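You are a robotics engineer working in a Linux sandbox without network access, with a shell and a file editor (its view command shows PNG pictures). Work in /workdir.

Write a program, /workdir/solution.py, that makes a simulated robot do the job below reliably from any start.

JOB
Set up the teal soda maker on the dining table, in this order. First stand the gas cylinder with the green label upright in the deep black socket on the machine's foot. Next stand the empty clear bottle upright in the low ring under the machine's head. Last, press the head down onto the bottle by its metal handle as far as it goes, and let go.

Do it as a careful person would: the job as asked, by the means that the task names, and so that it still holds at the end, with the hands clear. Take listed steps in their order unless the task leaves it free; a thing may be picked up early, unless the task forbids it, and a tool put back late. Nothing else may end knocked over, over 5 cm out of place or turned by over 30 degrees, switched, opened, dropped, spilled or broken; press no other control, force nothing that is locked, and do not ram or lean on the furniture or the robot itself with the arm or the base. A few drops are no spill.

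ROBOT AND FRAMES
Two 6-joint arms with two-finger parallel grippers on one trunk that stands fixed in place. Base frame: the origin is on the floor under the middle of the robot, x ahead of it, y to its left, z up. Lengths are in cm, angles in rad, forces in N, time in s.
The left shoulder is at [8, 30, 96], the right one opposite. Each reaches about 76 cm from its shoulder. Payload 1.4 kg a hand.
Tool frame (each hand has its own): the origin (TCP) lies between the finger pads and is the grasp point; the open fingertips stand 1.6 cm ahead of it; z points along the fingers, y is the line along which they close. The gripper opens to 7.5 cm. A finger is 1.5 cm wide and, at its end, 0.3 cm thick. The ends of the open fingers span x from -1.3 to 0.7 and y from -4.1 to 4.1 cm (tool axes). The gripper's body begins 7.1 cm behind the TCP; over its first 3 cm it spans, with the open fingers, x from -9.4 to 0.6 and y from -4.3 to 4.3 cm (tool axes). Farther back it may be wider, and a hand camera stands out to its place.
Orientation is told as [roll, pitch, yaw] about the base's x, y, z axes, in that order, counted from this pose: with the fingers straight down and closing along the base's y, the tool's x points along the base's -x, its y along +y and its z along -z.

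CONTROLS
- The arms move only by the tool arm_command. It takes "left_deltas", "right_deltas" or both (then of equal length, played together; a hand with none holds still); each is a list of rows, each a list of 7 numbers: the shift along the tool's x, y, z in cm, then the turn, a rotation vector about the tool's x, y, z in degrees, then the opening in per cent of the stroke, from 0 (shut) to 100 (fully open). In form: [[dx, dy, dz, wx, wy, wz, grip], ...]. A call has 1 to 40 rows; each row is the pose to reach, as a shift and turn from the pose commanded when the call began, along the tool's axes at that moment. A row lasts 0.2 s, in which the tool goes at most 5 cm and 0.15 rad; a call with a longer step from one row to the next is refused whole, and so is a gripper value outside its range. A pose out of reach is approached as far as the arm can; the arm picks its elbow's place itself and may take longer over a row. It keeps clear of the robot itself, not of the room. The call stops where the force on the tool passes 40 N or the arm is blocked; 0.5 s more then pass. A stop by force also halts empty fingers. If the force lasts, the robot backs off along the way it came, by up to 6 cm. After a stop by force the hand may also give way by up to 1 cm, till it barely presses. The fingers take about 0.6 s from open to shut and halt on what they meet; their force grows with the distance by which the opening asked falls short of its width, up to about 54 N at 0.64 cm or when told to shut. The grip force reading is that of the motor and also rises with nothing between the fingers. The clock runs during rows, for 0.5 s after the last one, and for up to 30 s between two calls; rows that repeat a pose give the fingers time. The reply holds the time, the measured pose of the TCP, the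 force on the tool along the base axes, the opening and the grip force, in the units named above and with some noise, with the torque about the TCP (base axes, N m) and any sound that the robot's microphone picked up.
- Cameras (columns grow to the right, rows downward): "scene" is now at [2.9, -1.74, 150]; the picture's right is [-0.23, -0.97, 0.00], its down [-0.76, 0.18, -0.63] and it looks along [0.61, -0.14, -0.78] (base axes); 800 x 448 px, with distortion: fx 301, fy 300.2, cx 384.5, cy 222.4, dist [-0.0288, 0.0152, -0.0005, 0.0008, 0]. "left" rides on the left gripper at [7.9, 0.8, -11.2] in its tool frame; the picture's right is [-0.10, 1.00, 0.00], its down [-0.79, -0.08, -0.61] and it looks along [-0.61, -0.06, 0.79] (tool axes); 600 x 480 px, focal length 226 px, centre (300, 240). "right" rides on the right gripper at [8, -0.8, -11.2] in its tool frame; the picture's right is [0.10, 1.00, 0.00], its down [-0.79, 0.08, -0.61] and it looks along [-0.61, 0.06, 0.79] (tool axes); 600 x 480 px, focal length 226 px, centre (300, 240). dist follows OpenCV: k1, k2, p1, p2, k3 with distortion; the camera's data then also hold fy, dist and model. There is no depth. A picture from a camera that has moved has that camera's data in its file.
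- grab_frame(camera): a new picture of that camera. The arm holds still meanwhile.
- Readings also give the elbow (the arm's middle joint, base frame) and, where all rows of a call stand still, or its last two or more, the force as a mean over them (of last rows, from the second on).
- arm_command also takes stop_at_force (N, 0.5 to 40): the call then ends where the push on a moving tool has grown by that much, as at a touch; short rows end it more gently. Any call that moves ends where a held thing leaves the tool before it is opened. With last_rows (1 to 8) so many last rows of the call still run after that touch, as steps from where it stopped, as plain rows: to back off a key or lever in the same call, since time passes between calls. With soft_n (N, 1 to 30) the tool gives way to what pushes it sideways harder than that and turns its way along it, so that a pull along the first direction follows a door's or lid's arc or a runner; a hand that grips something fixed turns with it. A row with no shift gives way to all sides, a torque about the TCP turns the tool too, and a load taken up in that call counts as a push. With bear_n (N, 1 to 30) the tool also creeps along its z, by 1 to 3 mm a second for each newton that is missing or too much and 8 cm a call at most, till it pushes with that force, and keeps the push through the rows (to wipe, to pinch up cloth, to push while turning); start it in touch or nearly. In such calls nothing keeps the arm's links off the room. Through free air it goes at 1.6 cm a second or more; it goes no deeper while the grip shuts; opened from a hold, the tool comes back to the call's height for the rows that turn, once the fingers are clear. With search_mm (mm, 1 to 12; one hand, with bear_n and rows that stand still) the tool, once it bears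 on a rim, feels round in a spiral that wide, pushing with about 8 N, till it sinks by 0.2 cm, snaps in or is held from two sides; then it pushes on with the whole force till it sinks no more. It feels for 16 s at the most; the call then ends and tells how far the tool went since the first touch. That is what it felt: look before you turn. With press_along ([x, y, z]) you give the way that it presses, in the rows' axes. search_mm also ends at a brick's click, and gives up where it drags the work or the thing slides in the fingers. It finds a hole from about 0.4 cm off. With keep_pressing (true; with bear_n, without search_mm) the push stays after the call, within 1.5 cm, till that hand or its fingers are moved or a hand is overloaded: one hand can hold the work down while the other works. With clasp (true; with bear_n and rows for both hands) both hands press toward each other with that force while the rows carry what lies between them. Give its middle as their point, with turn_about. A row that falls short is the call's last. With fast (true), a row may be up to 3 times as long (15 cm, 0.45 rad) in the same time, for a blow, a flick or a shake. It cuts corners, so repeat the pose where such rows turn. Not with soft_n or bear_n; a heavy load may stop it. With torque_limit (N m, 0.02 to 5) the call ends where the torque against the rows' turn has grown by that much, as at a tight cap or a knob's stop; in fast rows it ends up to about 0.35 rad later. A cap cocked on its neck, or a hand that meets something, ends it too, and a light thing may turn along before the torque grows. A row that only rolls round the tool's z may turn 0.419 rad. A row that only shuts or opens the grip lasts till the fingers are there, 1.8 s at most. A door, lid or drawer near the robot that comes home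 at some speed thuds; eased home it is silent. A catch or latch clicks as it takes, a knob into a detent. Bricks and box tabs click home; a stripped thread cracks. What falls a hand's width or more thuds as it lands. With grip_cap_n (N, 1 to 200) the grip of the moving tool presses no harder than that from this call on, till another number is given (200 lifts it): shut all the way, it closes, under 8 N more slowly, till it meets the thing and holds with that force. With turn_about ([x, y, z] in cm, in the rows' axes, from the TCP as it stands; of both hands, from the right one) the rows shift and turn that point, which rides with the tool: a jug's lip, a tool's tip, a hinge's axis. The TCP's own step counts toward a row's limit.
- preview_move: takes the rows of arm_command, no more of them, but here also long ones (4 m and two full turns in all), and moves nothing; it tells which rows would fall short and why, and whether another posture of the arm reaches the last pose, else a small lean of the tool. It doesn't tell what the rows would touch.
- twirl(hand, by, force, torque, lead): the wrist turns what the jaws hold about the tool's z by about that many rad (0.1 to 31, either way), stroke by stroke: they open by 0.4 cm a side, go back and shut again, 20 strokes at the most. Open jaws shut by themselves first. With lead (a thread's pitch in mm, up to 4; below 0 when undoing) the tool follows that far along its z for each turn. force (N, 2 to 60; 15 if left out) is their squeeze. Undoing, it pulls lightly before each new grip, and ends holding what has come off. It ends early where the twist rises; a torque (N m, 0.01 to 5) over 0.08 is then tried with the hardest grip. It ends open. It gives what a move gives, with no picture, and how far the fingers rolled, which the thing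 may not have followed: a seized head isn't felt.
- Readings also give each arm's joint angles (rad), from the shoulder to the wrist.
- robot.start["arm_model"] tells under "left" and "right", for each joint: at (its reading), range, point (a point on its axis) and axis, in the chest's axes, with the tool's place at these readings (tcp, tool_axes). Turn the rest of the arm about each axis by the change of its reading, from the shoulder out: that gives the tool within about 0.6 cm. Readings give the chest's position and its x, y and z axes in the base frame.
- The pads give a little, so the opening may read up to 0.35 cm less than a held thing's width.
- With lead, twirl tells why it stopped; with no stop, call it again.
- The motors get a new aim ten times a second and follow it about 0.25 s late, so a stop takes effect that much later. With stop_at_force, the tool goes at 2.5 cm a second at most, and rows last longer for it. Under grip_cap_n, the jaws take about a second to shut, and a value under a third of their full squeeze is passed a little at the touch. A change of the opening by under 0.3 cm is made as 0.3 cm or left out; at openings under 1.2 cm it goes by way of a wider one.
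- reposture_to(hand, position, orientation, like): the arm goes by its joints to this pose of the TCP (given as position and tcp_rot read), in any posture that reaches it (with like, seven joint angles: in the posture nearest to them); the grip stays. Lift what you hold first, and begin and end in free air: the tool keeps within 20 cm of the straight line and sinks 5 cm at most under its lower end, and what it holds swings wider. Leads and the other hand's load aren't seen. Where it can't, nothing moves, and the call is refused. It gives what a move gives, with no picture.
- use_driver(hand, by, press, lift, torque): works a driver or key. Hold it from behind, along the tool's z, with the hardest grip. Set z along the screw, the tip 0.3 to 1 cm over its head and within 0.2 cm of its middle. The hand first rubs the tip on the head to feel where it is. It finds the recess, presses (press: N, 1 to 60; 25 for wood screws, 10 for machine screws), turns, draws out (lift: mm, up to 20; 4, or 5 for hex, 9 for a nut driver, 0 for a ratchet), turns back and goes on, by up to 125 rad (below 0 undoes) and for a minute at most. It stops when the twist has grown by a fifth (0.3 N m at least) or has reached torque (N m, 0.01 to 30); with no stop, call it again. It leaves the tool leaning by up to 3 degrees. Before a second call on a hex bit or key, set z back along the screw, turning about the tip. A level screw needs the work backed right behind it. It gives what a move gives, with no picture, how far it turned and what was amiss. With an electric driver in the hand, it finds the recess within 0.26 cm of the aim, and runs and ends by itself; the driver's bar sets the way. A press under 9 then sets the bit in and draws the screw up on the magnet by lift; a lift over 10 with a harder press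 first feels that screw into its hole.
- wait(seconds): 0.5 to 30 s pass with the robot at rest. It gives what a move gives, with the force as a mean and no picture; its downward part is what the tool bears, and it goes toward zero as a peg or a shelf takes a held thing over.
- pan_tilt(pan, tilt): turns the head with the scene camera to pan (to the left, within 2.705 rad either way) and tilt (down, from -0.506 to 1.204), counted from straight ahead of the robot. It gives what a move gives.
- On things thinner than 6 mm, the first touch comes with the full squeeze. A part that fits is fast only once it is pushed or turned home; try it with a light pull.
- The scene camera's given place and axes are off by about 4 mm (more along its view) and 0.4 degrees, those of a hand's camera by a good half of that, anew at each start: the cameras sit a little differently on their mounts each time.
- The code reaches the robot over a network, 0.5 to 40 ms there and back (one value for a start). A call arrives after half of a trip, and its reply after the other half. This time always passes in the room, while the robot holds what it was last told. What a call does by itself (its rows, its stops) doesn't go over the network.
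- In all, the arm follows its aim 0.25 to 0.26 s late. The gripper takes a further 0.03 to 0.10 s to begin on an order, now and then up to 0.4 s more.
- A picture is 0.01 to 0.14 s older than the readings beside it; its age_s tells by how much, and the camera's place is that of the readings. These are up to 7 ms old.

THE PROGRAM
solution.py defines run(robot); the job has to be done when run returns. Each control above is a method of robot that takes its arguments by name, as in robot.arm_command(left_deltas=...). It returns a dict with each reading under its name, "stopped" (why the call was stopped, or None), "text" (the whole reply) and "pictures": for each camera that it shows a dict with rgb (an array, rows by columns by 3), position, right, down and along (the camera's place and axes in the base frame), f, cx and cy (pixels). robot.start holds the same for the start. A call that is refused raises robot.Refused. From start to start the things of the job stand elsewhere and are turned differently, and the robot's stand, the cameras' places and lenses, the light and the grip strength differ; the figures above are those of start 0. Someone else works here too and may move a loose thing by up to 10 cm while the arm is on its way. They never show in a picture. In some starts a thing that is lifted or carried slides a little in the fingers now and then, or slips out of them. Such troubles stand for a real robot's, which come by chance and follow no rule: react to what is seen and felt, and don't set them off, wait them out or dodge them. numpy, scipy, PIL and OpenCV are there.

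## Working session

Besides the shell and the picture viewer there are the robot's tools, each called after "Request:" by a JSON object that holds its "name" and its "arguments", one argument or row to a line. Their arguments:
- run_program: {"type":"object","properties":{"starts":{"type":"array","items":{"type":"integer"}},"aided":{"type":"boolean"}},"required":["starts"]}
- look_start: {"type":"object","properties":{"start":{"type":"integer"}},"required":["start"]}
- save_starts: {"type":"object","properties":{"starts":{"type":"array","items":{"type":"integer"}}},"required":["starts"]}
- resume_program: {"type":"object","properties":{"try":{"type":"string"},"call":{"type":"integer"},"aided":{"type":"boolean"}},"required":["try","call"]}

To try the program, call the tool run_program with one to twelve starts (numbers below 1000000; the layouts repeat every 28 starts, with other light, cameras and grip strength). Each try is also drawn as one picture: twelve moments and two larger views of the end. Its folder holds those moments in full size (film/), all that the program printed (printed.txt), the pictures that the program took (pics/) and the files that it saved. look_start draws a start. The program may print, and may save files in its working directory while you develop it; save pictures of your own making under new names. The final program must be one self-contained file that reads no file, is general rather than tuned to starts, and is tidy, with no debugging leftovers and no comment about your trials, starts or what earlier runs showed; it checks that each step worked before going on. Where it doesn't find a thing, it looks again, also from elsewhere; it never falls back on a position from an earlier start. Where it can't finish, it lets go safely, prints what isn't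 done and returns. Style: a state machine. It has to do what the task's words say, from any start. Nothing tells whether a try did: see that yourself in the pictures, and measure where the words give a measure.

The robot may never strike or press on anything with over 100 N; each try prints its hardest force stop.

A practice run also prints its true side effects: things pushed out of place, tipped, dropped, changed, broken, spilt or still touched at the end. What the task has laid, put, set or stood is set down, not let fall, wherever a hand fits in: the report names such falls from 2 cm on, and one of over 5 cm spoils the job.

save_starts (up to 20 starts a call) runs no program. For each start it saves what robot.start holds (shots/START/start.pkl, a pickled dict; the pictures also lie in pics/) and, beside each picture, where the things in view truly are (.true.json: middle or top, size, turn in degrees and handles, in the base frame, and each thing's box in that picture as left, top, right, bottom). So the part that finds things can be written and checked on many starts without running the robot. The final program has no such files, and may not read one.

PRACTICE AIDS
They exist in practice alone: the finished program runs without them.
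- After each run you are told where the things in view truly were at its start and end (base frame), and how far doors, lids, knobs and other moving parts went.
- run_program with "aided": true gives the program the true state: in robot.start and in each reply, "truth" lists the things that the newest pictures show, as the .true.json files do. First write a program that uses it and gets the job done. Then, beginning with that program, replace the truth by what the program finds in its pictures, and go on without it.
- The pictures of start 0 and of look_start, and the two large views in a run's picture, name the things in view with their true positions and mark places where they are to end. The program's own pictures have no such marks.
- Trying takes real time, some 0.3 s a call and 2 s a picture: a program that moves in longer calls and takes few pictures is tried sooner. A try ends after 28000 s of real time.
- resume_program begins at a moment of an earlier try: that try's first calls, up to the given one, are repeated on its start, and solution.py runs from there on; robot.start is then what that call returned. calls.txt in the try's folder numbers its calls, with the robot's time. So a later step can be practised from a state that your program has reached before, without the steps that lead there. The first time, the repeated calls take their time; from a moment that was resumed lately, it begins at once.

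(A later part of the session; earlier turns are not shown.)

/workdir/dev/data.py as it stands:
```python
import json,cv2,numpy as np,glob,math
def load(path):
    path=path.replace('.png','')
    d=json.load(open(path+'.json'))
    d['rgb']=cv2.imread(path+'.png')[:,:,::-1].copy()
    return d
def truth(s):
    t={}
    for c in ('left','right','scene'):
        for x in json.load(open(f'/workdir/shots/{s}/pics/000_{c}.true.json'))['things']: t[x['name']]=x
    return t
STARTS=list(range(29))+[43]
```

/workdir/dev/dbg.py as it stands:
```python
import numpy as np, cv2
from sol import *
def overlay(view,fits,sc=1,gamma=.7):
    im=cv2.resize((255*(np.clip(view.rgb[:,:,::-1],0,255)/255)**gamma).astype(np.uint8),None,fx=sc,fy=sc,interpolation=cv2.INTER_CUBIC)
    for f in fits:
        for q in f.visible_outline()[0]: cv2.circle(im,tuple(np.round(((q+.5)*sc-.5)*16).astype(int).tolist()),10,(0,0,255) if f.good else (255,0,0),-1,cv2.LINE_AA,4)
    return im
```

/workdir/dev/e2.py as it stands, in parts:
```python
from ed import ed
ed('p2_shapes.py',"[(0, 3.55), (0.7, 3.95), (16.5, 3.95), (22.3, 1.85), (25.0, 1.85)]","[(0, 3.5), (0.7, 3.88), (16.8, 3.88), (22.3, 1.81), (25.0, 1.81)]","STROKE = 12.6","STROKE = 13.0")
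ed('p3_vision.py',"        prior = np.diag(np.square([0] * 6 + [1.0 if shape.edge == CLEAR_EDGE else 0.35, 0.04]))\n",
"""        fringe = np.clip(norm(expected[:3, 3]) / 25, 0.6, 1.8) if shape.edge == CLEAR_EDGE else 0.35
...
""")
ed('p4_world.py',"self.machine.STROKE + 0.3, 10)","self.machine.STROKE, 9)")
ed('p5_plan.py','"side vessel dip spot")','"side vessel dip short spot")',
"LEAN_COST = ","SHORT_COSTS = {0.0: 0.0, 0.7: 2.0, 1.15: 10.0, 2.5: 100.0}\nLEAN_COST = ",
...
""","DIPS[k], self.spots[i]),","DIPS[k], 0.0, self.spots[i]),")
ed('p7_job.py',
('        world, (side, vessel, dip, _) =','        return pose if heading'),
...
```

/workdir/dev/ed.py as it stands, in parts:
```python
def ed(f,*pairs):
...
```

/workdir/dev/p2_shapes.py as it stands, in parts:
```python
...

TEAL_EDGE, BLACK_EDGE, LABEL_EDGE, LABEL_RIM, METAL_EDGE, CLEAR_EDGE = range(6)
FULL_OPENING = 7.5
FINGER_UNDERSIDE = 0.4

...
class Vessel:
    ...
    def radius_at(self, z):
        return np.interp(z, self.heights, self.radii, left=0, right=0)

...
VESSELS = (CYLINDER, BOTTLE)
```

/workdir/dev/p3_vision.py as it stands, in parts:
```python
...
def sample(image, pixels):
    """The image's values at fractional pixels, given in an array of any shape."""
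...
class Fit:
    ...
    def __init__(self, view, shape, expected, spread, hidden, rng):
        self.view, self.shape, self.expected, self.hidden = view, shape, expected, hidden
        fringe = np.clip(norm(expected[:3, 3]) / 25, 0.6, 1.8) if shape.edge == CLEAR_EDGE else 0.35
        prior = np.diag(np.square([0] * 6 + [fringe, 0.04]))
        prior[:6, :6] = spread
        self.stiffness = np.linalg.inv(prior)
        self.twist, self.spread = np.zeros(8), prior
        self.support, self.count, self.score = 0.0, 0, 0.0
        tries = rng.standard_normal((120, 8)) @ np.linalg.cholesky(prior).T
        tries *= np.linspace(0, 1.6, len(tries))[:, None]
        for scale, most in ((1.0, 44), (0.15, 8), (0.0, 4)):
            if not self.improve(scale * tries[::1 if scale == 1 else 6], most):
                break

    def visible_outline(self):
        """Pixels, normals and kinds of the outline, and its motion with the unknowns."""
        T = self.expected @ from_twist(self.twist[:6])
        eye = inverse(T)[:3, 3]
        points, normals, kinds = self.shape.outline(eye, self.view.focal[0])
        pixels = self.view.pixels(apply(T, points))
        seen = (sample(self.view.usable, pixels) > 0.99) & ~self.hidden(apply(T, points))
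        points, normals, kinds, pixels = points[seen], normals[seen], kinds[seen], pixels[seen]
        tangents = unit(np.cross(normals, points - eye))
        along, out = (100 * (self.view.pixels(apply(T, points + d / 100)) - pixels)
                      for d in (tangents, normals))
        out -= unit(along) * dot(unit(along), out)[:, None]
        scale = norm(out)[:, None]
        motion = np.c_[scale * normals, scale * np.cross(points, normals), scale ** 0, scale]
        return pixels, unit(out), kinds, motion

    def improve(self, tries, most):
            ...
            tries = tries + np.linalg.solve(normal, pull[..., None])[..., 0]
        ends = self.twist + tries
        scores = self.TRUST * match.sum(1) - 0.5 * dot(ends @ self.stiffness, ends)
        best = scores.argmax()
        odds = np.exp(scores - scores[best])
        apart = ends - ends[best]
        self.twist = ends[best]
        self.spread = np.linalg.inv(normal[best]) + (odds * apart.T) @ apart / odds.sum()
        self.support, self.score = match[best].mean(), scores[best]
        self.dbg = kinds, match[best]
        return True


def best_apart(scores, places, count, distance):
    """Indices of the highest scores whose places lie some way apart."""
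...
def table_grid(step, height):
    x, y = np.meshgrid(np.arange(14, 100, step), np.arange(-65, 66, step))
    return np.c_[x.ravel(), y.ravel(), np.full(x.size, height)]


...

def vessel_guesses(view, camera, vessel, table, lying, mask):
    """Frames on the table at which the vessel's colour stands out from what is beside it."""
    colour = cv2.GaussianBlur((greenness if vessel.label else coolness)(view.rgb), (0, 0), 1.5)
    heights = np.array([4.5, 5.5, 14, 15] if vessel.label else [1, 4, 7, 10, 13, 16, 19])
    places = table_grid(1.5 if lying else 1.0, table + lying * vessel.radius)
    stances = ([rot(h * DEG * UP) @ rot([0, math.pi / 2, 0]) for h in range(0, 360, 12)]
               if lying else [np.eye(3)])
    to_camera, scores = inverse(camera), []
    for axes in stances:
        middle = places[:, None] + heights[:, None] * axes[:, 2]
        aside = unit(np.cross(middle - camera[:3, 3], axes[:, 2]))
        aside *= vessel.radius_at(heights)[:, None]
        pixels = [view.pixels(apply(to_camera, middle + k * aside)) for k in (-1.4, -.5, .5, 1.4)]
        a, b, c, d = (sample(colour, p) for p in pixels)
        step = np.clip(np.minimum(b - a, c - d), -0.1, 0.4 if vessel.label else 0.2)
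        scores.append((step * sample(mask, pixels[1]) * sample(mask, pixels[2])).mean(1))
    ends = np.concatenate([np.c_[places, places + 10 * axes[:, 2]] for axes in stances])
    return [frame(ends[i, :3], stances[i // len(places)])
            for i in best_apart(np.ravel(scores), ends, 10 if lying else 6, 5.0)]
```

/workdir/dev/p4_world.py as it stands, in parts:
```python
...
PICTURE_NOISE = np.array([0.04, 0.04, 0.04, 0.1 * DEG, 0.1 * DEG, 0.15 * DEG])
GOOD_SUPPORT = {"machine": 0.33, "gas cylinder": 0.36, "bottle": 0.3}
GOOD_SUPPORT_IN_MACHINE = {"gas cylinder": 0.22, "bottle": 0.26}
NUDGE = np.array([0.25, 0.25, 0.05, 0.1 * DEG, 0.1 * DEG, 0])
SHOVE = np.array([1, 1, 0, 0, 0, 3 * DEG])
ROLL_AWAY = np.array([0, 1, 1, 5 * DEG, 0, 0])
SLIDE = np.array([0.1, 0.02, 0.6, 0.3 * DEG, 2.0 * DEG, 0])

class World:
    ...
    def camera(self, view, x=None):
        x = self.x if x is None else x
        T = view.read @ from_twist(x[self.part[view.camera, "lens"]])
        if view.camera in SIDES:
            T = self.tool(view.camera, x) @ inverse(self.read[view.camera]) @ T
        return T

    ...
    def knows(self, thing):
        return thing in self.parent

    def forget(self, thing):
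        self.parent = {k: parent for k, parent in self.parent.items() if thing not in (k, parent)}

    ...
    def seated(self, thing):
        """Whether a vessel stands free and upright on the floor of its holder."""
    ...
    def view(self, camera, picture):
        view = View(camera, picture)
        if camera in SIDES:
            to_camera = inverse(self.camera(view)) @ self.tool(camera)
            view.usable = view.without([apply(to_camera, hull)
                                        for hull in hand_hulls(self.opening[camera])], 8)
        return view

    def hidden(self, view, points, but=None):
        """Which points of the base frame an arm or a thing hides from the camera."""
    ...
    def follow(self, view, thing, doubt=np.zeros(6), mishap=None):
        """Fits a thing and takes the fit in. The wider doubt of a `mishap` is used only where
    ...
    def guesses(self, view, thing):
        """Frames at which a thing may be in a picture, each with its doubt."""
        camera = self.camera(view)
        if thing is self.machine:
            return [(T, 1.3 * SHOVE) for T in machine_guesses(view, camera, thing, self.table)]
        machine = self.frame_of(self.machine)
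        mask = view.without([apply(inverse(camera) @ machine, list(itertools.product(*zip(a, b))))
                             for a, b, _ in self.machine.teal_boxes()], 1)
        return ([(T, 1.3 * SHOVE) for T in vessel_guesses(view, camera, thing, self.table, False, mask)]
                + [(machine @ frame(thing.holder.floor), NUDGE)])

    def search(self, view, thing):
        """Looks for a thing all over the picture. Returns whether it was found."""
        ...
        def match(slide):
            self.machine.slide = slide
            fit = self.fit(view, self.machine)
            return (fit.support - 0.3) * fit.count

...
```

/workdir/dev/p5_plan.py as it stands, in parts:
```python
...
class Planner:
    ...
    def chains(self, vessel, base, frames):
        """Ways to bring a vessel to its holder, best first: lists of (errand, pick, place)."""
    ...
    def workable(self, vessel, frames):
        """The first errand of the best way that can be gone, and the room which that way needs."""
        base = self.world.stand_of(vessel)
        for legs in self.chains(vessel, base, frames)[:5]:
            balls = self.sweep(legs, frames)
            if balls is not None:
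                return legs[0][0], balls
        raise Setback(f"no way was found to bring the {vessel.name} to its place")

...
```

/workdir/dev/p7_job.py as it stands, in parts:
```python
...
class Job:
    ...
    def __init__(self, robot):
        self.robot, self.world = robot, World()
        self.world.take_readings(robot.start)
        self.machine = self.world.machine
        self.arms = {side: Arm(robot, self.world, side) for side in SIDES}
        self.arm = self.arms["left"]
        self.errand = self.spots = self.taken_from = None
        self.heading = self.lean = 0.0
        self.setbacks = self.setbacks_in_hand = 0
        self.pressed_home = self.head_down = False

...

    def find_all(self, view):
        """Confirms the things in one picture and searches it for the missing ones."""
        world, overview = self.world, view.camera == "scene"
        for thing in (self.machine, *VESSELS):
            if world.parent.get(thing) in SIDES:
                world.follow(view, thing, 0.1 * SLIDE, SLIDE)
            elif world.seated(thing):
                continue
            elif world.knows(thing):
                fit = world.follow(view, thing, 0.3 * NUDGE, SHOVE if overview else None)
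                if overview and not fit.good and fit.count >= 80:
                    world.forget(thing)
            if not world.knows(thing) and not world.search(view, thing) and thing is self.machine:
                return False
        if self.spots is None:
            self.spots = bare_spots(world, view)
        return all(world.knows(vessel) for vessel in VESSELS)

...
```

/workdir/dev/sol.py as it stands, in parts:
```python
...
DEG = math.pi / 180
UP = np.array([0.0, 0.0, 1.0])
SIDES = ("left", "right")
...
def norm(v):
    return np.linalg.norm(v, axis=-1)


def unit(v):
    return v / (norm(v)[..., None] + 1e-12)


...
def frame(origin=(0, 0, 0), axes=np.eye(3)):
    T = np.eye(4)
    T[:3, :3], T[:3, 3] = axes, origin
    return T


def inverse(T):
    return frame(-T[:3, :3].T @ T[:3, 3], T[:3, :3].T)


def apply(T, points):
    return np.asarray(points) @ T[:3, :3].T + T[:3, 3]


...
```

```bash
cd /workdir/dev && python - <<'EOF'
from ed import ed
ed('p3_vision.py',"        self.support, self.score = match[best].mean(), scores[best]\n        self.dbg = kinds, match[best]\n",
"        self.support = np.average(match[best], weights=EDGE_WORTH[kinds])\n        self.dbg = kinds, match[best]\n",
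"        self.support, self.count, self.score = 0.0, 0, 0.0\n","        self.support, self.count = 0.0, 0\n",
"""        seen = (sample(self.view.usable, pixels) > 0.99) & ~self.hidden(apply(T, points))
""","""        seen = sample(self.view.usable, pixels) > 0.99
        for inward in (0, 3 / self.view.focal[0] * norm(points - eye)[:, None]):
            seen &= ~self.hidden(apply(T, points - inward * normals))
""")
s=open('p3_vision.py').read()
i=s.index('def vessel_guesses')
s=s[:i]+'''def vessel_guesses(view, camera, vessel, table, mask):
    """Frames on the table at which the vessel's colour stands out from what is beside it."""
    colour = cv2.GaussianBlur((greenness if vessel.label else coolness)(view.rgb), (0, 0), 1.5)
    heights = np.array([4.5, 5.5, 14, 15] if vessel.label else [1, 4, 7, 10, 13, 16, 19])
    places = table_grid(1.0, table)
    middle = places[:, None] + heights[:, None] * UP
    aside = unit(np.cross(middle - camera[:3, 3], UP)) * vessel.radius_at(heights)[:, None]
    pixels = [view.pixels(apply(inverse(camera), middle + k * aside))
              for k in (-1.4, -0.5, 0.5, 1.4)]
    a, b, c, d = (sample(colour, p) for p in pixels)
    step = np.clip(np.minimum(b - a, c - d), -0.1, 0.4 if vessel.label else 0.2)
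    scores = (step * sample(mask, pixels[1]) * sample(mask, pixels[2])).mean(1)
    return [frame(places[i]) for i in best_apart(scores, places, 6, 3.5)]


'''
open('p3_vision.py','w').write(s)
ed('p2_shapes.py',"CLEAR_EDGE = range(6)\n","CLEAR_EDGE = range(6)\nEDGE_WORTH = np.array([1, 1, 1, 2, 0.25, 1])\n")
ed('p4_world.py',"ROLL_AWAY = np.array([0, 1, 1, 5 * DEG, 0, 0])\n","",
'"gas cylinder": 0.36','"gas cylinder": 0.32',
"""        return ([(T, 1.3 * SHOVE) for T in vessel_guesses(view, camera, thing, self.table, False, mask)]""",
"""        return ([(T, 1.3 * SHOVE) for T in vessel_guesses(view, camera, thing, self.table, mask)]""")
ed('p5_plan.py',"self.chains(vessel, base, frames)[:5]:","self.chains(vessel, base, frames):")
ed('p7_job.py',("    def find_all(self, view):","        if self.spots is None:"),'''    def find_all(self, view):
        """Confirms the things in one picture and searches it for the missing ones. A thing
        that only a hand's camera could find is not missed in the head's pictures."""
        world, overview = self.world, view.camera == "scene"
        for thing in (self.machine, *VESSELS):
            if world.parent.get(thing) in SIDES:
                world.follow(view, thing, 0.1 * SLIDE, SLIDE)
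                self.faint[thing] = False
            elif world.knows(thing) and not world.seated(thing):
                fit = world.follow(view, thing, 0.3 * NUDGE, SHOVE if overview else None)
                if overview and not fit.good and fit.count >= 80 and not self.faint[thing]:
                    world.forget(thing)
            if not world.knows(thing):
                self.faint[thing] = not overview
                if not world.search(view, thing) and thing is self.machine:
                    return False
''',
"        self.heading = self.lean = 0.0\n","        self.faint = {}\n        self.heading = self.lean = 0.0\n")
EOF
sh build.sh dev; export OMP_NUM_THREADS=1 OPENBLAS_NUM_THREADS=1; python t14.py; python - <<'EOF'
import pickle,collections,numpy as np
res=pickle.load(open('/tmp/t14.pkl','rb'))
for k,x in res:
    if k[0] not in('table','mach','own') or x[1]<25: continue
    th=.22 if k[0]=='mach' else .32
    if (k[2] and x[0]<th+.04) or (not k[2] and x[0]>th-.02): print(k,'all %.2f/%d edge %.2f/%d rim %.2f/%d met %.2f/%d'%(x[0],x[1],x[2]/(x[3]+1e-9),x[3],x[4]/(x[5]+1e-9),x[5],x[6]/(x[7]+1e-9),x[7]),x[8:])
EOF
cat t1.py; time python t3.py 13
```

```text
('table', 'hand', 0) all 0.34/38 edge 0.00/0 rim 0.35/35 met 0.16/3 ('012_start8', 338)
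('table', 'hand', 0) all 0.33/189 edge 0.35/60 rim 0.37/38 met 0.17/91 ('013_start11', 68)
('table', 'hand', 0) all 0.30/169 edge 0.44/60 rim 0.23/38 met 0.17/71 ('013_start12', 67)
('table', 'hand', 1) all 0.34/192 edge 0.64/60 rim 0.12/39 met 0.26/93 ('013_start14', 63)
('table', 'hand', 0) all 0.35/34 edge 0.00/0 rim 0.35/32 met 0.10/2 ('013_start16', 318)
('table', 'scene', 1) all 0.28/39 edge 0.39/19 rim 0.00/5 met 0.48/15 ('013_start17', 175)
('table', 'scene', 1) all 0.35/165 edge 0.37/60 rim 0.37/25 met 0.22/80 ('013_start17', 279)
('table', 'scene', 1) all 0.35/165 edge 0.38/60 rim 0.38/25 met 0.22/80 ('013_start17', 301)
('table', 'scene', 1) all 0.35/165 edge 0.37/60 rim 0.38/25 met 0.23/80 ('013_start17', 367)
('table', 'scene', 1) all 0.35/165 edge 0.39/60 rim 0.36/25 met 0.22/80 ('013_start17', 389)
('table', 'scene', 1) all 0.36/165 edge 0.39/60 rim 0.37/25 met 0.23/80 ('013_start17', 411)
('table', 'scene', 1) all 0.36/165 edge 0.40/60 rim 0.36/25 met 0.23/80 ('013_start17', 433)
('table', 'hand', 0) all 0.32/109 edge 0.64/58 rim 0.00/29 met 0.33/22 ('013_start18', 145)
('own', 'hand', 1) all 0.34/52 edge 0.31/39 rim 0.40/10 met 0.25/3 ('013_start18', 165)
('table', 'hand', 0) all 0.45/42 edge 0.63/30 rim 0.00/6 met 0.50/6 ('013_start9', 0)
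from dbg import *
from data import truth,STARTS
import pickle,time
np.set_printoptions(precision=2,suppress=True,linewidth=200)
for s in STARTS:
    d=pickle.load(open(f'../shots/{s}/start.pkl','rb')); t=truth(s); w=World(); w.take_readings(d); v=w.view('scene',d['pictures']['scene'])
    log=[]; of=w.fit
    def fit(*a,**k):
        f=of(*a,**k); log.append(f); f.pos=apply(w.camera(v)@f.expected@from_twist(f.twist[:6]),[0,0,0]); f.ov=w.overlaps(a[1]); return f
    w.fit=fit; out=[]; t0=time.time()
    for th,n in((w.machine,'soda maker'),(CYLINDER,'gas cylinder'),(BOTTLE,'soda bottle')):
        log.clear(); ok=w.search(v,th); c=np.array(t[n]['centre'][:2])
        good=max([(round(float(f.support),2),f.count) for f in log if norm(f.pos[:2]-c)<2],default=None); bad=max([(round(float(f.support),2),f.count) for f in log if norm(f.pos[:2]-c)>2 and not f.ov and f.count>=50],default=None)
        e=w.frame_of(th)[:2,3]-c if ok else None
        if th is w.machine: e0=e; T=w.frame_of(th); out.append('%.1f'%(wrap(math.atan2(T[1,0],T[0,0])-(t[n]['yaw']-180)*DEG)/DEG))
        elif ok: e=e-e0
        out+=[e,good,bad,'|']
    print(s,*out,'%.1f'%(time.time()-t0))
13 213 3.8 [0.75, 0.44] [-24.9  -8. ]
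    left bottle dip 15 [-5.1 20. ] pick hd -52 el 117 place hd -15 el 115 lean 0 risk 0.0 36.5s
    right gas cylinder dip -8 [  6.9 -15.9] pick hd 9 el 42 place hd 2 el 97 lean 0 risk 1.2 38.2s
    right gas cylinder dip 15 [-8.2  0. ] pick hd 7 el 90 place hd -34 el 69 lean 0 risk 6.0 1.6s
    left bottle dip -8 [7.5 0. ] pick hd -15 el 130 place hd -60 el 43 lean 0 risk 8.4 2.1s
    press left 2.2 (array([-2.2,  6.2, 43.9]), array([-70.,  -0.,  -8.]))
    press right 9.9 (array([-1.7,  6.9, 43.9]), array([-10.,  -0., -15.]))
real	1m22.613s
user	1m21.753s
sys	0m0.394s
```

```bash
cd /workdir/dev && export OMP_NUM_THREADS=1 OPENBLAS_NUM_THREADS=1; python t1.py | sed 's/  */ /g'
```

```text
0 0.3 [0.48 0.7 ] (0.47, 378) (0.33, 379) | [0.19 0.16] (0.55, 189) (0.24, 188) | [-0.12 -0.16] (0.53, 150) (0.34, 154) | 2.6
1 -0.1 [0.51 0.3 ] (0.54, 321) (0.2, 374) | [ 0.1 -0.17] (0.5, 183) (0.27, 113) | [-0.13 -0.4 ] (0.4, 158) (0.28, 158) | 2.3
2 -0.8 [-0.47 -0.12] (0.58, 379) (0.42, 379) | [-0.12 0.01] (0.55, 188) (0.19, 185) | [0.09 0.1 ] (0.65, 158) (0.26, 154) | 2.4
3 -0.7 [-0.14 0.36] (0.53, 382) (0.36, 385) | [-0.05 0.12] (0.56, 188) (0.26, 191) | [-0.02 -0.22] (0.4, 151) (0.27, 153) | 2.3
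4 -0.7 [ 0.74 -0.53] (0.55, 335) (0.17, 336) | [-0.05 -0.21] (0.59, 186) (0.21, 182) | [-0.34 0.26] (0.5, 152) (0.15, 70) | 2.2
5 -0.1 [-0.16 0.74] (0.52, 370) (0.37, 355) | [0.07 0.11] (0.56, 188) (0.2, 190) | [ 0.25 -0.31] (0.57, 152) (0.15, 80) | 2.3
6 -0.2 [-1.08 0.16] (0.57, 329) (0.24, 379) | [-0.17 -0.02] (0.57, 188) (0.23, 190) | [ 0.26 -0.05] (0.5, 154) (0.28, 157) | 2.3
7 -0.6 [0.22 0.36] (0.6, 379) (0.38, 384) | [-0.2 0.07] (0.58, 188) (0.23, 190) | [-0. 0.08] (0.66, 155) (0.17, 75) | 2.3
8 -0.1 [-0.08 0.28] (0.57, 335) (0.22, 385) | [-0.06 0.04] (0.57, 187) (0.19, 191) | [0.07 0.01] (0.52, 154) (0.3, 147) | 2.3
9 -0.2 [ 0.71 -0.35] (0.58, 324) (0.23, 378) | [-0.1 -0.06] (0.59, 187) (0.21, 182) | [-0.28 0.03] (0.47, 150) (0.26, 154) | 2.2
10 -0.0 [-0.94 0.46] (0.54, 364) (0.31, 378) | [-0.14 0.11] (0.61, 188) (0.22, 185) | [0.13 0. ] (0.69, 151) (0.37, 147) | 2.4
11 -0.4 [-0.69 0.07] (0.54, 328) (0.25, 325) | [-0.3 -0.05] (0.51, 187) (0.26, 163) | [0.37 0.06] (0.51, 148) (0.17, 72) | 2.3
12 -0.4 [-0.1 -0.05] (0.57, 381) (0.37, 378) | [-0.2 0.04] (0.58, 188) (0.18, 184) | [-0. 0.04] (0.67, 152) (0.35, 148) | 2.3
13 0.0 [0.41 0.08] (0.61, 327) (0.28, 372) | [-0.04 -0.03] (0.6, 188) (0.24, 152) | [-0.18 -0.02] (0.61, 158) (0.18, 82) | 2.2
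14 -0.1 [-0.87 0.08] (0.52, 347) (0.25, 380) | [-0.12 0.16] (0.59, 188) (0.21, 185) | [ 0.36 -0.04] (0.6, 156) (0.3, 159) | 2.4
15 -0.5 [0.64 0.23] (0.54, 293) (0.18, 359) | [-0.09 0.06] (0.58, 185) (0.21, 181) | [ 0.07 -0.07] (0.58, 151) (0.31, 122) | 2.5
16 -0.2 [0.07 0.26] (0.56, 319) (0.26, 316) | [-0.02 0.02] (0.57, 187) (0.22, 155) | [-0. -0.] (0.64, 152) (0.18, 71) | 2.2
17 0.2 [0.01 0.8 ] (0.59, 337) (0.29, 372) | [-0.03 0.06] (0.63, 187) (0.22, 186) | [-0.01 -0.19] (0.66, 151) (0.29, 145) | 2.3
18 1.0 [-0.15 1.03] (0.56, 377) (0.36, 383) | [0.04 0.23] (0.52, 187) (0.25, 192) | [-0.13 0.24] (0.45, 151) (0.15, 74) | 2.3
19 0.0 [1.11 0.3 ] (0.53, 323) (0.23, 377) | [-0.02 0.06] (0.56, 188) (0.25, 159) | [ 0.14 -0.06] (0.56, 155) (0.21, 158) | 2.4
20 0.5 [-0.55 0.82] (0.53, 373) (0.31, 380) | [-0.23 0.07] (0.58, 188) (0.2, 190) | [-0.17 -0.05] (0.52, 150) (0.17, 154) | 2.4
21 0.1 [ 0.57 -0.18] (0.48, 374) (0.28, 385) | [0.07 0.08] (0.54, 188) (0.24, 190) | [-0.12 -0.06] (0.57, 157) (0.16, 151) | 2.4
22 0.1 [0.65 0.26] (0.62, 379) (0.38, 386) | [-0.07 -0.03] (0.61, 187) (0.2, 190) | [-0.2 -0.04] (0.75, 158) (0.35, 154) | 2.3
23 0.4 [-0.64 1.07] (0.5, 380) (0.38, 380) | [0.14 0.36] (0.58, 188) (0.23, 185) | [ 0.18 -0.19] (0.54, 155) (0.38, 153) | 2.3
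24 0.4 [-0.17 0.67] (0.6, 345) (0.22, 268) | [-0. 0.14] (0.61, 188) (0.2, 191) | [ 0.29 -0.35] (0.65, 153) (0.15, 77) | 2.2
25 0.5 [-0.44 -0.05] (0.57, 377) (0.33, 376) | [0.35 0.3 ] (0.59, 187) (0.19, 192) | [0.18 0.03] (0.65, 154) (0.25, 155) | 2.3
26 -0.4 [-0.33 -0.28] (0.52, 334) (0.25, 370) | [-0.05 -0.04] (0.55, 188) (0.26, 191) | [0.2 0.06] (0.45, 155) (0.22, 153) | 2.2
27 -0.4 [-0.58 -0.24] (0.52, 328) (0.23, 377) | [-0.2 -0.06] (0.6, 188) (0.19, 170) | [ 0.07 -0.02] (0.47, 153) (0.32, 153) | 2.3
28 0.3 [0.01 0.69] (0.49, 377) (0.3, 376) | [0.08 0.15] (0.58, 188) (0.21, 181) | [-0.04 -0.18] (0.57, 147) (0.28, 142) | 2.2
43 -0.8 [-0.57 -0.14] (0.54, 295) (0.17, 379) | [-0.2 0.05] (0.58, 184) (0.22, 181) | [0.11 0.15] (0.49, 161) (0.29, 134) | 2.3
```

Request:
{"name": "run_program", "arguments": {
  "starts": [13,17,41,20,21,22,23,24,25,26,27],
  "aided": true
}}

```text
start 13: the program ran to its end; ended at 467 s after 330 calls; force stops 0; side effects: none; picture: runs/014_start13/film.png
truly, at the start (base frame, cm): gas cylinder middle [81.9, -18.0, 88.5], turned -90.0 degrees; gas cylinder bay top [54.8, -4.0, 78.2], turned 180.0 degrees; soda bottle middle [37.8, -11.9, 88.5], turned -105.0 degrees; soda bottle seat top [70.5, -4.0, 78.2], turned 180.0 degrees; soda maker head middle [62.7, -3.2, 118.7], slid to 0.09 (shut 0.0, open 13.1); soda maker middle [63.0, -4.0, 99.7], turned 180.0 degrees
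truly, at the end (base frame, cm): gas cylinder middle [54.9, -4.1, 90.7], turned -137.0 degrees; gas cylinder bay top [54.8, -4.0, 78.2], turned 180.0 degrees; soda bottle middle [70.1, -3.5, 90.7], turned -116.0 degrees; soda bottle seat top [70.5, -4.0, 78.2], turned 180.0 degrees; soda maker head middle [62.7, -3.2, 105.7], slid to 13.1 (shut 0.0, open 13.1); soda maker middle [63.0, -4.0, 99.7], turned 180.0 degrees; fizz key middle [70.5, -3.6, 107.9], slid to -0.0 (shut 0.0, open 0.3)
truly, parts that move: soda maker head slides from 0 (shut) to 131 (open) mm: 0.9 at the start, 0.9 to 131 on the way, 131 at the end; fizz key slides from 0 (shut) to 3 (open) mm: -0 at the start, -0 to -0 on the way, -0 at the end
Done.
calls 330 cpu 113 grasps 4 slide 13.0

start 17: the program ran to its end; ended at 395 s after 308 calls; force stops 0; side effects: none; picture: runs/014_start17/film.png
truly, at the start (base frame, cm): gas cylinder middle [76.9, -13.0, 88.5], turned -90.0 degrees; gas cylinder bay top [49.8, 1.0, 78.2], turned 180.0 degrees; soda bottle middle [30.0, -8.9, 88.5], turned -116.0 degrees; soda bottle seat top [65.5, 1.0, 78.2], turned 180.0 degrees; soda maker head middle [57.7, 1.8, 118.7], slid to 0.09 (shut 0.0, open 13.1); soda maker middle [58.0, 1.0, 99.7], turned 180.0 degrees
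truly, at the end (base frame, cm): gas cylinder middle [49.9, 1.1, 90.7], turned -129.0 degrees; gas cylinder bay top [49.8, 1.0, 78.2], turned -180.0 degrees; soda bottle middle [65.2, 1.6, 90.7], turned -127.0 degrees; soda bottle seat top [65.5, 1.0, 78.2], turned -180.0 degrees; soda maker head middle [57.7, 1.8, 105.7], slid to 13.1 (shut 0.0, open 13.1); soda maker middle [58.0, 1.0, 99.7], turned -180.0 degrees; fizz key middle [65.5, 1.4, 107.9], slid to -0.0 (shut 0.0, open 0.3)
truly, parts that move: soda maker head slides from 0 (shut) to 131 (open) mm: 0.9 at the start, 0.9 to 131 on the way, 131 at the end; fizz key slides from 0 (shut) to 3 (open) mm: -0 at the start, -0 to -0 on the way, -0 at the end
carry: the bottle left the left hand
Done.
calls 308 cpu 39 grasps 4 slide 13.0

start 41: the program ran to its end; ended at 463 s after 326 calls; force stops 0; side effects: none; picture: runs/014_start41/film.png
truly, at the start (base frame, cm): gas cylinder middle [81.9, -18.0, 88.5], turned -90.0 degrees; gas cylinder bay top [54.8, -4.0, 78.2], turned 180.0 degrees; soda bottle middle [37.8, -11.9, 88.5], turned -105.0 degrees; soda bottle seat top [70.5, -4.0, 78.2], turned 180.0 degrees; soda maker head middle [62.7, -3.2, 118.7], slid to 0.09 (shut 0.0, open 13.1); soda maker middle [63.0, -4.0, 99.7], turned 180.0 degrees
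truly, at the end (base frame, cm): gas cylinder middle [54.9, -4.0, 90.7], turned -138.0 degrees; gas cylinder bay top [54.8, -4.0, 78.2], turned -180.0 degrees; soda bottle middle [70.9, -4.2, 90.7], turned -101.0 degrees; soda bottle seat top [70.5, -4.0, 78.2], turned -180.0 degrees; soda maker head middle [62.7, -3.2, 105.7], slid to 13.1 (shut 0.0, open 13.1); soda maker middle [63.0, -4.0, 99.7], turned -180.0 degrees; fizz key middle [70.5, -3.6, 107.9], slid to -0.0 (shut 0.0, open 0.3)
truly, parts that move: soda maker head slides from 0 (shut) to 131 (open) mm: 0.9 at the start, 0.9 to 131 on the way, 131 at the end; fizz key slides from 0 (shut) to 3 (open) mm: -0 at the start, -0 to -0 on the way, -0 at the end
Done.
calls 326 cpu 113 grasps 4 slide 13.0

start 20: the program ran to its end; ended at 408 s after 323 calls; force stops 0; side effects: none; picture: runs/014_start20/film.png
truly, at the start (base frame, cm): gas cylinder middle [76.9, -8.0, 88.5], turned -90.0 degrees; gas cylinder bay top [49.8, 6.0, 78.2], turned 180.0 degrees; soda bottle middle [30.0, -10.3, 88.5], turned -67.0 degrees; soda maker head middle [57.7, 6.8, 118.7], slid to 0.09 (shut 0.0, open 13.1); soda maker middle [58.0, 6.0, 99.7], turned 180.0 degrees
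truly, at the end (base frame, cm): gas cylinder middle [49.8, 5.9, 90.7], turned -55.0 degrees; gas cylinder bay top [49.8, 6.0, 78.2], turned -180.0 degrees; soda bottle middle [65.3, 6.7, 90.7], turned -82.0 degrees; soda bottle seat top [65.5, 6.0, 78.2], turned -180.0 degrees; soda maker head middle [57.7, 6.8, 105.7], slid to 13.1 (shut 0.0, open 13.1); soda maker middle [58.0, 6.0, 99.7], turned -180.0 degrees; fizz key middle [65.5, 6.4, 107.9], slid to -0.0 (shut 0.0, open 0.3)
truly, parts that move: soda maker head slides from 0 (shut) to 131 (open) mm: 0.9 at the start, 0.9 to 131 on the way, 131 at the end; fizz key slides from 0 (shut) to 3 (open) mm: -0 at the start, -0 to -0 on the way, -0 at the end
Done.
calls 323 cpu 37 grasps 4 slide 13.0

start 21: the program ran to its end; ended at 417 s after 322 calls; force stops 0; side effects: none; picture: runs/014_start21/film.png
truly, at the start (base frame, cm): gas cylinder middle [76.9, -13.0, 88.5], turned -90.0 degrees; gas cylinder bay top [49.8, 1.0, 78.2], turned 180.0 degrees; soda bottle middle [36.6, -5.0, 88.5], turned 76.0 degrees; soda maker head middle [57.7, 1.8, 118.7], slid to 0.09 (shut 0.0, open 13.1); soda maker middle [58.0, 1.0, 99.7], turned 180.0 degrees
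truly, at the end (base frame, cm): gas cylinder middle [50.1, 1.0, 90.7], turned -131.0 degrees; gas cylinder bay top [49.8, 1.0, 78.2], turned -180.0 degrees; soda bottle middle [65.5, 1.7, 90.7], turned 54.0 degrees; soda bottle seat top [65.5, 1.0, 78.2], turned -180.0 degrees; soda maker head middle [57.7, 1.8, 105.7], slid to 13.1 (shut 0.0, open 13.1); soda maker middle [58.0, 1.0, 99.7], turned -180.0 degrees; fizz key middle [65.5, 1.4, 107.9], slid to -0.0 (shut 0.0, open 0.3)
truly, parts that move: soda maker head slides from 0 (shut) to 131 (open) mm: 0.9 at the start, 0.9 to 131 on the way, 131 at the end; fizz key slides from 0 (shut) to 3 (open) mm: -0 at the start, -0 to -0 on the way, -0 at the end
check_head: the head is not all the way down
Done.
calls 322 cpu 38 grasps 3 slide 13.0

start 22: the program ran to its end; ended at 469 s after 373 calls; force stops 0; side effects: none; picture: runs/014_start22/film.png
truly, at the start (base frame, cm): gas cylinder middle [76.9, -8.0, 88.5], turned -90.0 degrees; gas cylinder bay top [49.8, 6.0, 78.2], turned 180.0 degrees; soda bottle middle [36.9, -10.0, 88.5], turned -70.0 degrees; soda maker head middle [57.7, 6.8, 118.7], slid to 0.09 (shut 0.0, open 13.1); soda maker middle [58.0, 6.0, 99.7], turned 180.0 degrees
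truly, at the end (base frame, cm): gas cylinder middle [50.0, 5.9, 90.7], turned -106.0 degrees; gas cylinder bay top [49.8, 6.0, 78.2], turned -180.0 degrees; soda bottle middle [65.4, 6.1, 90.7], turned -96.0 degrees; soda bottle seat top [65.5, 6.0, 78.2], turned -180.0 degrees; soda maker head middle [57.7, 6.8, 105.7], slid to 13.1 (shut 0.0, open 13.1); soda maker middle [58.0, 6.0, 99.7], turned -180.0 degrees; fizz key middle [65.5, 6.4, 107.9], slid to -0.0 (shut 0.0, open 0.3)
truly, parts that move: soda maker head slides from 0 (shut) to 131 (open) mm: 0.9 at the start, 0.9 to 131 on the way, 131 at the end; fizz key slides from 0 (shut) to 3 (open) mm: -0 at the start, -0 to -0 on the way, -0 at the end
Done.
calls 373 cpu 45 grasps 5 slide 13.0

start 23: the program ran to its end; ended at 399 s after 316 calls; force stops 0; side effects: none; picture: runs/014_start23/film.png
truly, at the start (base frame, cm): gas cylinder middle [76.9, -13.0, 88.5], turned -90.0 degrees; gas cylinder bay top [49.8, 1.0, 78.2], turned 180.0 degrees; soda bottle middle [37.0, -11.0, 88.5], turned 103.0 degrees; soda bottle seat top [65.5, 1.0, 78.2], turned 180.0 degrees; soda maker head middle [57.7, 1.8, 118.7], slid to 0.09 (shut 0.0, open 13.1); soda maker middle [58.0, 1.0, 99.7], turned 180.0 degrees
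truly, at the end (base frame, cm): gas cylinder middle [49.7, 1.1, 90.7], turned -62.0 degrees; gas cylinder bay top [49.8, 1.0, 78.2], turned -180.0 degrees; soda bottle middle [65.2, 1.5, 90.7], turned 81.0 degrees; soda bottle seat top [65.5, 1.0, 78.2], turned -180.0 degrees; soda maker head middle [57.7, 1.8, 105.7], slid to 13.1 (shut 0.0, open 13.1); soda maker middle [58.0, 1.0, 99.7], turned -180.0 degrees; fizz key middle [65.5, 1.4, 107.9], slid to -0.0 (shut 0.0, open 0.3)
truly, parts that move: soda maker head slides from 0 (shut) to 131 (open) mm: 0.9 at the start, 0.9 to 131 on the way, 131 at the end; fizz key slides from 0 (shut) to 3 (open) mm: -0 at the start, -0 to -0 on the way, -0 at the end
Done.
calls 316 cpu 34 grasps 4 slide 13.0

start 24: the program ran to its end; ended at 355 s after 281 calls; force stops 0; side effects: none; picture: runs/014_start24/film.png
truly, at the start (base frame, cm): gas cylinder middle [76.9, -13.0, 88.5], turned -90.0 degrees; gas cylinder bay top [49.8, 1.0, 78.2], turned 180.0 degrees; soda bottle middle [30.1, -16.8, 88.5], turned -43.0 degrees; soda maker head middle [57.7, 1.8, 118.7], slid to 0.09 (shut 0.0, open 13.1); soda maker middle [58.0, 1.0, 99.7], turned 180.0 degrees
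truly, at the end (base frame, cm): gas cylinder middle [50.1, 0.8, 90.7], turned -131.0 degrees; gas cylinder bay top [49.8, 1.0, 78.2], turned 180.0 degrees; soda bottle middle [65.9, 1.6, 90.7], turned -47.0 degrees; soda bottle seat top [65.5, 1.0, 78.2], turned 180.0 degrees; soda maker head middle [57.7, 1.8, 105.7], slid to 13.1 (shut 0.0, open 13.1); soda maker middle [58.0, 1.0, 99.7], turned 180.0 degrees; fizz key middle [65.5, 1.4, 107.9], slid to -0.0 (shut 0.0, open 0.3)
truly, parts that move: soda maker head slides from 0 (shut) to 131 (open) mm: 0.9 at the start, 0.9 to 131 on the way, 131 at the end; fizz key slides from 0 (shut) to 3 (open) mm: -0 at the start, -0 to -0 on the way, -0 at the end
Done.
calls 281 cpu 33 grasps 3 slide 13.0

start 25: the program ran to its end; ended at 362 s after 288 calls; force stops 0; side effects: none; picture: runs/014_start25/film.png
truly, at the start (base frame, cm): gas cylinder middle [76.9, -8.0, 88.5], turned -90.0 degrees; gas cylinder bay top [49.8, 6.0, 78.2], turned 180.0 degrees; soda bottle middle [32.3, -10.7, 88.5], turned 111.0 degrees; soda maker head middle [57.7, 6.8, 118.7], slid to 0.09 (shut 0.0, open 13.1); soda maker middle [58.0, 6.0, 99.7], turned 180.0 degrees
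truly, at the end (base frame, cm): gas cylinder middle [50.1, 5.9, 90.7], turned -129.0 degrees; gas cylinder bay top [49.8, 6.0, 78.2], turned -180.0 degrees; soda bottle middle [65.6, 6.6, 90.7], turned 92.0 degrees; soda bottle seat top [65.5, 6.0, 78.2], turned -180.0 degrees; soda maker head middle [57.7, 6.8, 105.7], slid to 13.1 (shut 0.0, open 13.1); soda maker middle [58.0, 6.0, 99.7], turned -180.0 degrees; fizz key middle [65.5, 6.4, 107.9], slid to -0.0 (shut 0.0, open 0.3)
truly, parts that move: soda maker head slides from 0 (shut) to 131 (open) mm: 0.9 at the start, 0.9 to 131 on the way, 131 at the end; fizz key slides from 0 (shut) to 3 (open) mm: -0 at the start, -0 to -0 on the way, -0 at the end
Done.
calls 288 cpu 35 grasps 3 slide 13.0

start 26: the program ran to its end; ended at 351 s after 283 calls; force stops 0; side effects: none; picture: runs/014_start26/film.png
truly, at the start (base frame, cm): gas cylinder middle [76.9, -18.0, 88.5], turned -90.0 degrees; gas cylinder bay top [49.8, -4.0, 78.2], turned 180.0 degrees; soda bottle middle [35.4, -5.9, 88.5], turned 129.0 degrees; soda bottle seat top [65.5, -4.0, 78.2], turned 180.0 degrees; soda maker head middle [57.7, -3.2, 118.7], slid to 0.09 (shut 0.0, open 13.1); soda maker middle [58.0, -4.0, 99.7], turned 180.0 degrees
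truly, at the end (base frame, cm): gas cylinder middle [50.1, -4.2, 90.7], turned -136.0 degrees; gas cylinder bay top [49.8, -4.0, 78.2], turned -180.0 degrees; soda bottle middle [65.7, -3.3, 90.7], turned 109.0 degrees; soda bottle seat top [65.5, -4.0, 78.2], turned -180.0 degrees; soda maker head middle [57.7, -3.2, 105.7], slid to 13.1 (shut 0.0, open 13.1); soda maker middle [58.0, -4.0, 99.7], turned -180.0 degrees; fizz key middle [65.5, -3.6, 107.9], slid to -0.0 (shut 0.0, open 0.3)
truly, parts that move: soda maker head slides from 0 (shut) to 131 (open) mm: 0.9 at the start, 0.9 to 131 on the way, 131 at the end; fizz key slides from 0 (shut) to 3 (open) mm: -0 at the start, -0 to -0 on the way, -0 at the end
Done.
calls 283 cpu 32 grasps 3 slide 13.0

start 27: the program ran to its end; ended at 403 s after 320 calls; force stops 0; side effects: none; picture: runs/014_start27/film.png
truly, at the start (base frame, cm): gas cylinder middle [76.9, -13.0, 88.5], turned -90.0 degrees; gas cylinder bay top [49.8, 1.0, 78.2], turned 180.0 degrees; soda bottle middle [36.5, -0.3, 88.5], turned 120.0 degrees; soda bottle seat top [65.5, 1.0, 78.2], turned 180.0 degrees; soda maker head middle [57.7, 1.8, 118.7], slid to 0.09 (shut 0.0, open 13.1); soda maker middle [58.0, 1.0, 99.7], turned 180.0 degrees
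truly, at the end (base frame, cm): gas cylinder middle [49.7, 0.9, 90.7], turned -129.0 degrees; gas cylinder bay top [49.8, 1.0, 78.2], turned -180.0 degrees; soda bottle middle [65.4, 1.2, 90.7], turned 86.0 degrees; soda bottle seat top [65.5, 1.0, 78.2], turned -180.0 degrees; soda maker head middle [57.7, 1.8, 105.7], slid to 13.1 (shut 0.0, open 13.1); soda maker middle [58.0, 1.0, 99.7], turned -180.0 degrees; fizz key middle [65.5, 1.4, 107.9], slid to -0.0 (shut 0.0, open 0.3)
truly, parts that move: soda maker head slides from 0 (shut) to 131 (open) mm: 0.9 at the start, 0.9 to 131 on the way, 131 at the end; fizz key slides from 0 (shut) to 3 (open) mm: -0 at the start, -0 to -0 on the way, -0 at the end
lift: the gas cylinder left the right hand
Done.
calls 320 cpu 38 grasps 4 slide 13.0
```

```bash
cd /workdir/dev && grep -E '^==|XX' ../runs/014_start22/log.txt | grep -E 'approach|XX' | cut -c1-120; for s in 20 26; do a=$(grep '== set_down' ../runs/014_start$s/log.txt | tail -1 | awk '{print $4}'); b=$(grep '== reach_handle' ../runs/014_start$s/log.txt | head -1 | awk '{print $4}'); ./lg 014_start$s $((a-1)) $b | grep -v ' mac \[' ; done
```

```text
== approach call 3 t 6.8 left bottle dip 15 [56.27 26.22 76.17]
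== approach call 61 t 86.2 left bottle dip 15 [65.27 26.24 76.17]
== approach call 106 t 143.8 right gas cylinder dip 8 [47.28 23.21 76.17]
== approach call 178 t 237.8 left gas cylinder dip 15 None
== approach call 248 t 313.8 left bottle dip 0 None
 fit 0.55/42 d1.6 244 left bot left [7.78 0.48 4.62] tilt [-0.4 6.44] grip [0.18 0.02 23.1] ERR [-0.11 -0.31 0.14] tt 6
== set_down call 244 t 305.1 -77 0
 m 245 l 4 [65.6 8.2 104.4] err [0.05 -0.01 -0.02] b1.3 w 3.65 Fz -0.1 T [7.6 1.8 4.2] 7
 fit 0.78/33 d0.1 247 scene bot left [7.44 0.03 4.44] tilt [0.34 6.85] grip [0.18 0.02 23.1] ERR [-0.08 -0.27 0.15] tt 7
 BAD 0.17/12 d0.2 249 right bot left [7.45 0.02 4.44] tilt [0.34 6.84] grip [0.18 0.02 23.1] ERR [-0.07 -0.29 0.15] tt 7
 m 250 l 4 [65.5 8.1 104.2] err [-0.02 -0.06 -0.23] b1.3 w 3.65 Fz 0.0 T [7.5 1.7 4.] 7
 m 251 l 4 [65.5 8.2 104.3] err [-0.04 -0.03 -0.12] b1.3 w 3.65 Fz 0.4 T [7.5 1.7 4.1] 7
 m 252 l 4 [65.5 8.2 104.3] err [-0. 0.01 -0.12] b1.3 w 3.65 Fz -0.4 T [7.6 1.7 4.1] 7
 fit 0.77/33 d0.1 254 scene bot left [7.52 -0.04 4.37] tilt [0.02 6.98] grip [0.18 0.02 23.1] ERR [-0.07 -0.21 0.18] tt 7
 BAD 0.15/12 d0.1 256 right bot left [7.53 -0.04 4.38] tilt [0.02 6.98] grip [0.18 0.02 23.1] ERR [-0.07 -0.22 0.18] tt 7
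 m 257 l 4 [65.5 8.2 104.2] err [-0.02 -0.02 -0.2] b1.3 w 3.65 Fz 0.1 T [7.5 1.7 4.] 7
 m 258 l 4 [65.5 8.2 104.1] err [-0. -0.03 -0.31] b1.3 w 3.65 Fz -1.3 T [7.4 1.7 4.] 7
 m 259 l 4 [65.5 8.2 104.2] err [0.01 0.02 -0.2] b1.3 w 3.65 Fz -2.1 T [7.6 1.8 4.] 7
 m 260 l 4 [65.5 8.2 104.2] err [0. 0.02 -0.19] b1.3 w 3.65 Fz -1.7 T [7.6 1.8 4.] 7
 m 261 l 4 [65.6 8.2 104.3] err [0.01 -0.01 -0.17] b1.3 w 3.65 Fz -1.4 T [7.6 1.8 4.] 6
 m 262 l 4 [65.5 8.2 104.2] err [0. -0.02 -0.23] b1.3 w 3.65 Fz -2.7 T [7.6 1.8 3.9] 6
 m 263 l 4 [65.5 8.3 104.1] err [-0.03 0.09 0.45] b1.3 w 3.65 Fz 1.4 T [7.6 1.7 4.] 7
 m 264 l 4 [65.4 8.2 103.8] err [-0.1 -0.03 0.9] b1.3 w 3.65 Fz 2.3 T [7.7 1.7 3.7] 7
 m 265 l 4 [65.6 7.7 102.8] err [0.03 0.06 -0.03] b1.3 w 3.65 Fz -0.9 T [7.7 1.6 2.5] 5
 m 266 l 4 [65.6 7. 102.6] err [0.06 -0.13 -0.] b1.3 w 3.65 Fz -0.8 T [7.7 1.2 2.4] 4
 m 267 l 4 [65.6 6.5 102.6] err [-0.04 -0.05 0.06] b1.3 w 3.65 Fz -1.5 T [7.6 1. 2.3] 2
 m 268 l 4 [65.5 6. 102.5] err [-0.09 0.02 0.07] b1.3 w 3.65 Fz -2.6 T [7.5 0.8 2.2] 1
 m 269 l 4 [65.6 5.5 102.4] err [-0.05 0.11 0.19] b1.3 w 3.65 Fz -1.0 T [7.6 0.5 2.2] 1
 m 270 l 8 [65.6 5.5 102.4] err [-0.08 0.09 0.12] b-1.0 w 3.65 Fz 0.5 T [7.5 0.5 2.3] 1
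 fit 0.47/41 d1.2 272 left bot left [7.53 0.16 2.48] tilt [0.08 -0.15] grip [0.19 0.01 23.05] ERR [0.05 -0.38 0.18] tt 1
== let_go call 272 t 336.9
 m 273 l 4 [65.6 5.4 102.4] err [-0.01 -0.03 0.08] b0.0 w 3.65 Fz -2.5 T [7.5 0.5 2.3] 1
 m 274 l 5 [65.6 5.4 102.6] err [-0.01 -0.03 0.28] b0.0 w 6.05 Fz -0.3 T [7.3 0.7 2.2] 0
 m 275 l 4 [65.6 5.4 102.6] err [-0.01 -0.03 0.28] b0.0 w 6.05 Fz -0.2 T [7.3 0.7 2.2] 0
 m 276 l 4 [65.1 7.8 101.9] err [0.07 -0.12 -0.46] b0.0 w 6.05 Fz -1.0 T [7.3 0.7 2.2] 0
 m 277 l 4 [64.4 10.3 102.] err [-0.02 -0.07 -0.25] b0.0 w 6.05 Fz -0.7 T [7.3 0.7 2.2] 0
 m 278 l 4 [63.7 13.3 102.2] err [-0.03 0.09 -0.08] b0.0 w 6.05 Fz -0.5 T [7.3 0.7 2.2] 0
== check_seat call 278 t 346.2
 m 279 l 9 [56.8 22.2 102.1] err [-0.05 -0.07 0.21] b0.0 w 6.05 Fz 0.3 T [7.3 0.7 2.2] 0
 fit 0.51/159 d0.9 281 left bot machine [7.7 0.19 2.19] tilt [0.08 -0.09] ERR [0.42 -0.53 -0.01] tt 0
 fit 0.70/45 d0.9 283 scene bot machine [7.62 0.44 2.2] tilt [0.08 -0.07] ERR [0.34 -0.28 0.] tt 0
== survey call 283 t 351.0
== choose call 286 t 353.3
== reach_handle call 286 t 353.3
 fit 0.45/41 d0.3 216 left bot left [7.44 0.2 4.28] tilt [0.12 6.74] grip [0.17 0.01 23.04] ERR [-0.13 -0.13 0.09] tt 7
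== set_down call 216 t 264.6 -72 0
 m 217 l 4 [66.8 -2.4 103.1] err [0. -0.03 -0.16] b1.3 w 3.73 Fz 1.1 T [7.6 1.7 4.2] 7
 m 218 l 4 [66.9 -2.4 103.2] err [0.01 -0.01 0.01] b1.3 w 3.73 Fz 0.7 T [7.6 1.7 4.3] 7
 fit 0.59/51 d0.2 220 scene bot left [7.59 -0.01 4.53] tilt [-0.25 6.94] grip [0.16 0.01 23.03] ERR [-0.07 -0.19 0.14] tt 7
 BAD 0.00/0 d0.0 222 right bot left [7.58 -0.01 4.53] tilt [-0.25 6.94] grip [0.16 0.01 23.03] ERR [-0.07 -0.2 0.14] tt 7
 m 223 l 4 [66.9 -2.4 103.2] err [-0.01 -0.04 0.03] b1.3 w 3.73 Fz -0.3 T [7.6 1.7 4.3] 7
 fit 0.58/52 d0.3 225 scene bot left [7.57 -0.06 4.55] tilt [-0.23 7.] grip [0.15 0.01 23.03] ERR [-0.08 -0.23 0.15] tt 7
 BAD 0.00/0 d0.0 227 right bot left [7.57 -0.07 4.55] tilt [-0.22 7.] grip [0.15 0.01 23.03] ERR [-0.08 -0.24 0.15] tt 7
 m 228 l 4 [66.9 -2.4 103.2] err [-0.02 -0.06 0.05] b1.3 w 3.73 Fz -0.1 T [7.6 1.7 4.3] 7
 m 229 l 4 [66.8 -2.4 102.8] err [-0.08 -0.06 0.37] b1.3 w 3.73 Fz 1.0 T [7.6 1.7 3.9] 7
 m 230 l 4 [66.9 -2.4 101.6] err [0.01 -0.09 -0.1] b1.3 w 3.73 Fz 0.4 T [7.5 1.7 2.7] 7
 m 231 l 4 [66.8 -2.8 101.4] err [-0.05 0.07 -0.11] b1.3 w 3.73 Fz -1.1 T [7.5 1.5 2.5] 6
 m 232 l 4 [66.9 -3.4 101.3] err [0.01 0.02 -0.07] b1.3 w 3.73 Fz -1.2 T [7.5 1.3 2.4] 3
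 m 233 l 4 [66.9 -3.8 101.2] err [0.11 0.13 -0.] b1.3 w 3.73 Fz -1.2 T [7.6 1. 2.3] 2
 m 234 l 4 [66.7 -4.5 101.1] err [-0.08 0. 0.06] b1.3 w 3.7 Fz -1.0 T [7.5 0.7 2.3] 1
 m 235 l 4 [66.8 -5. 101.1] err [0.03 0.02 0.22] b1.3 w 3.7 Fz -0.9 T [7.7 0.4 2.3] 1
 m 236 l 8 [66.8 -5. 101.] err [0.03 -0. 0.1] b-1.0 w 3.7 Fz 2.9 T [7.7 0.4 2.3] 1
 fit 0.41/40 d0.7 238 left bot left [7.63 0.11 2.5] tilt [-0.15 -0.3] grip [0.17 0.01 23.] ERR [-0.1 -0.36 0.2] tt 1
== let_go call 238 t 287.7
 m 239 l 4 [66.8 -5. 101.1] err [0.04 0.01 0.11] b0.0 w 3.7 Fz 1.1 T [7.7 0.4 2.3] 1
 m 240 l 5 [66.8 -5. 100.7] err [-0.02 0.04 -0.31] b0.0 w 6.01 Fz 0.0 T [7.7 0.6 2.2] 0
 m 241 l 4 [66.8 -5. 100.7] err [-0.01 0.03 -0.27] b0.0 w 6.01 Fz 1.4 T [7.7 0.6 2.2] 0
 m 242 l 4 [66.1 -2.8 99.6] err [0.02 -0.17 -1.43] b0.0 w 6.01 Fz -0.4 T [7.7 0.7 2.2] 0
 m 243 l 4 [65.3 -0.4 100.5] err [0. -0.06 -0.46] b0.0 w 6.01 Fz 0.2 T [7.7 0.7 2.2] 0
 m 244 l 4 [64.5 2.5 100.9] err [0.05 -0.03 -0.09] b0.0 w 6.01 Fz -1.4 T [7.7 0.7 2.2] 0
== check_seat call 244 t 296.5
 m 245 l 9 [55.8 11.7 100.7] err [-0.22 0.08 -0.02] b0.0 w 6.01 Fz -1.0 T [7.7 0.7 2.2] 0
 fit 0.45/157 d2.1 247 left bot machine [8.08 0.36 2.23] tilt [0.04 0.04] ERR [0.39 -0.33 0.03] tt 0
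 fit 0.62/66 d0.3 249 scene bot machine [8.04 0.35 2.23] tilt [0.04 0.07] ERR [0.34 -0.34 0.03] tt 0
== survey call 249 t 301.1
== choose call 252 t 303.3
== reach_handle call 252 t 303.3
```

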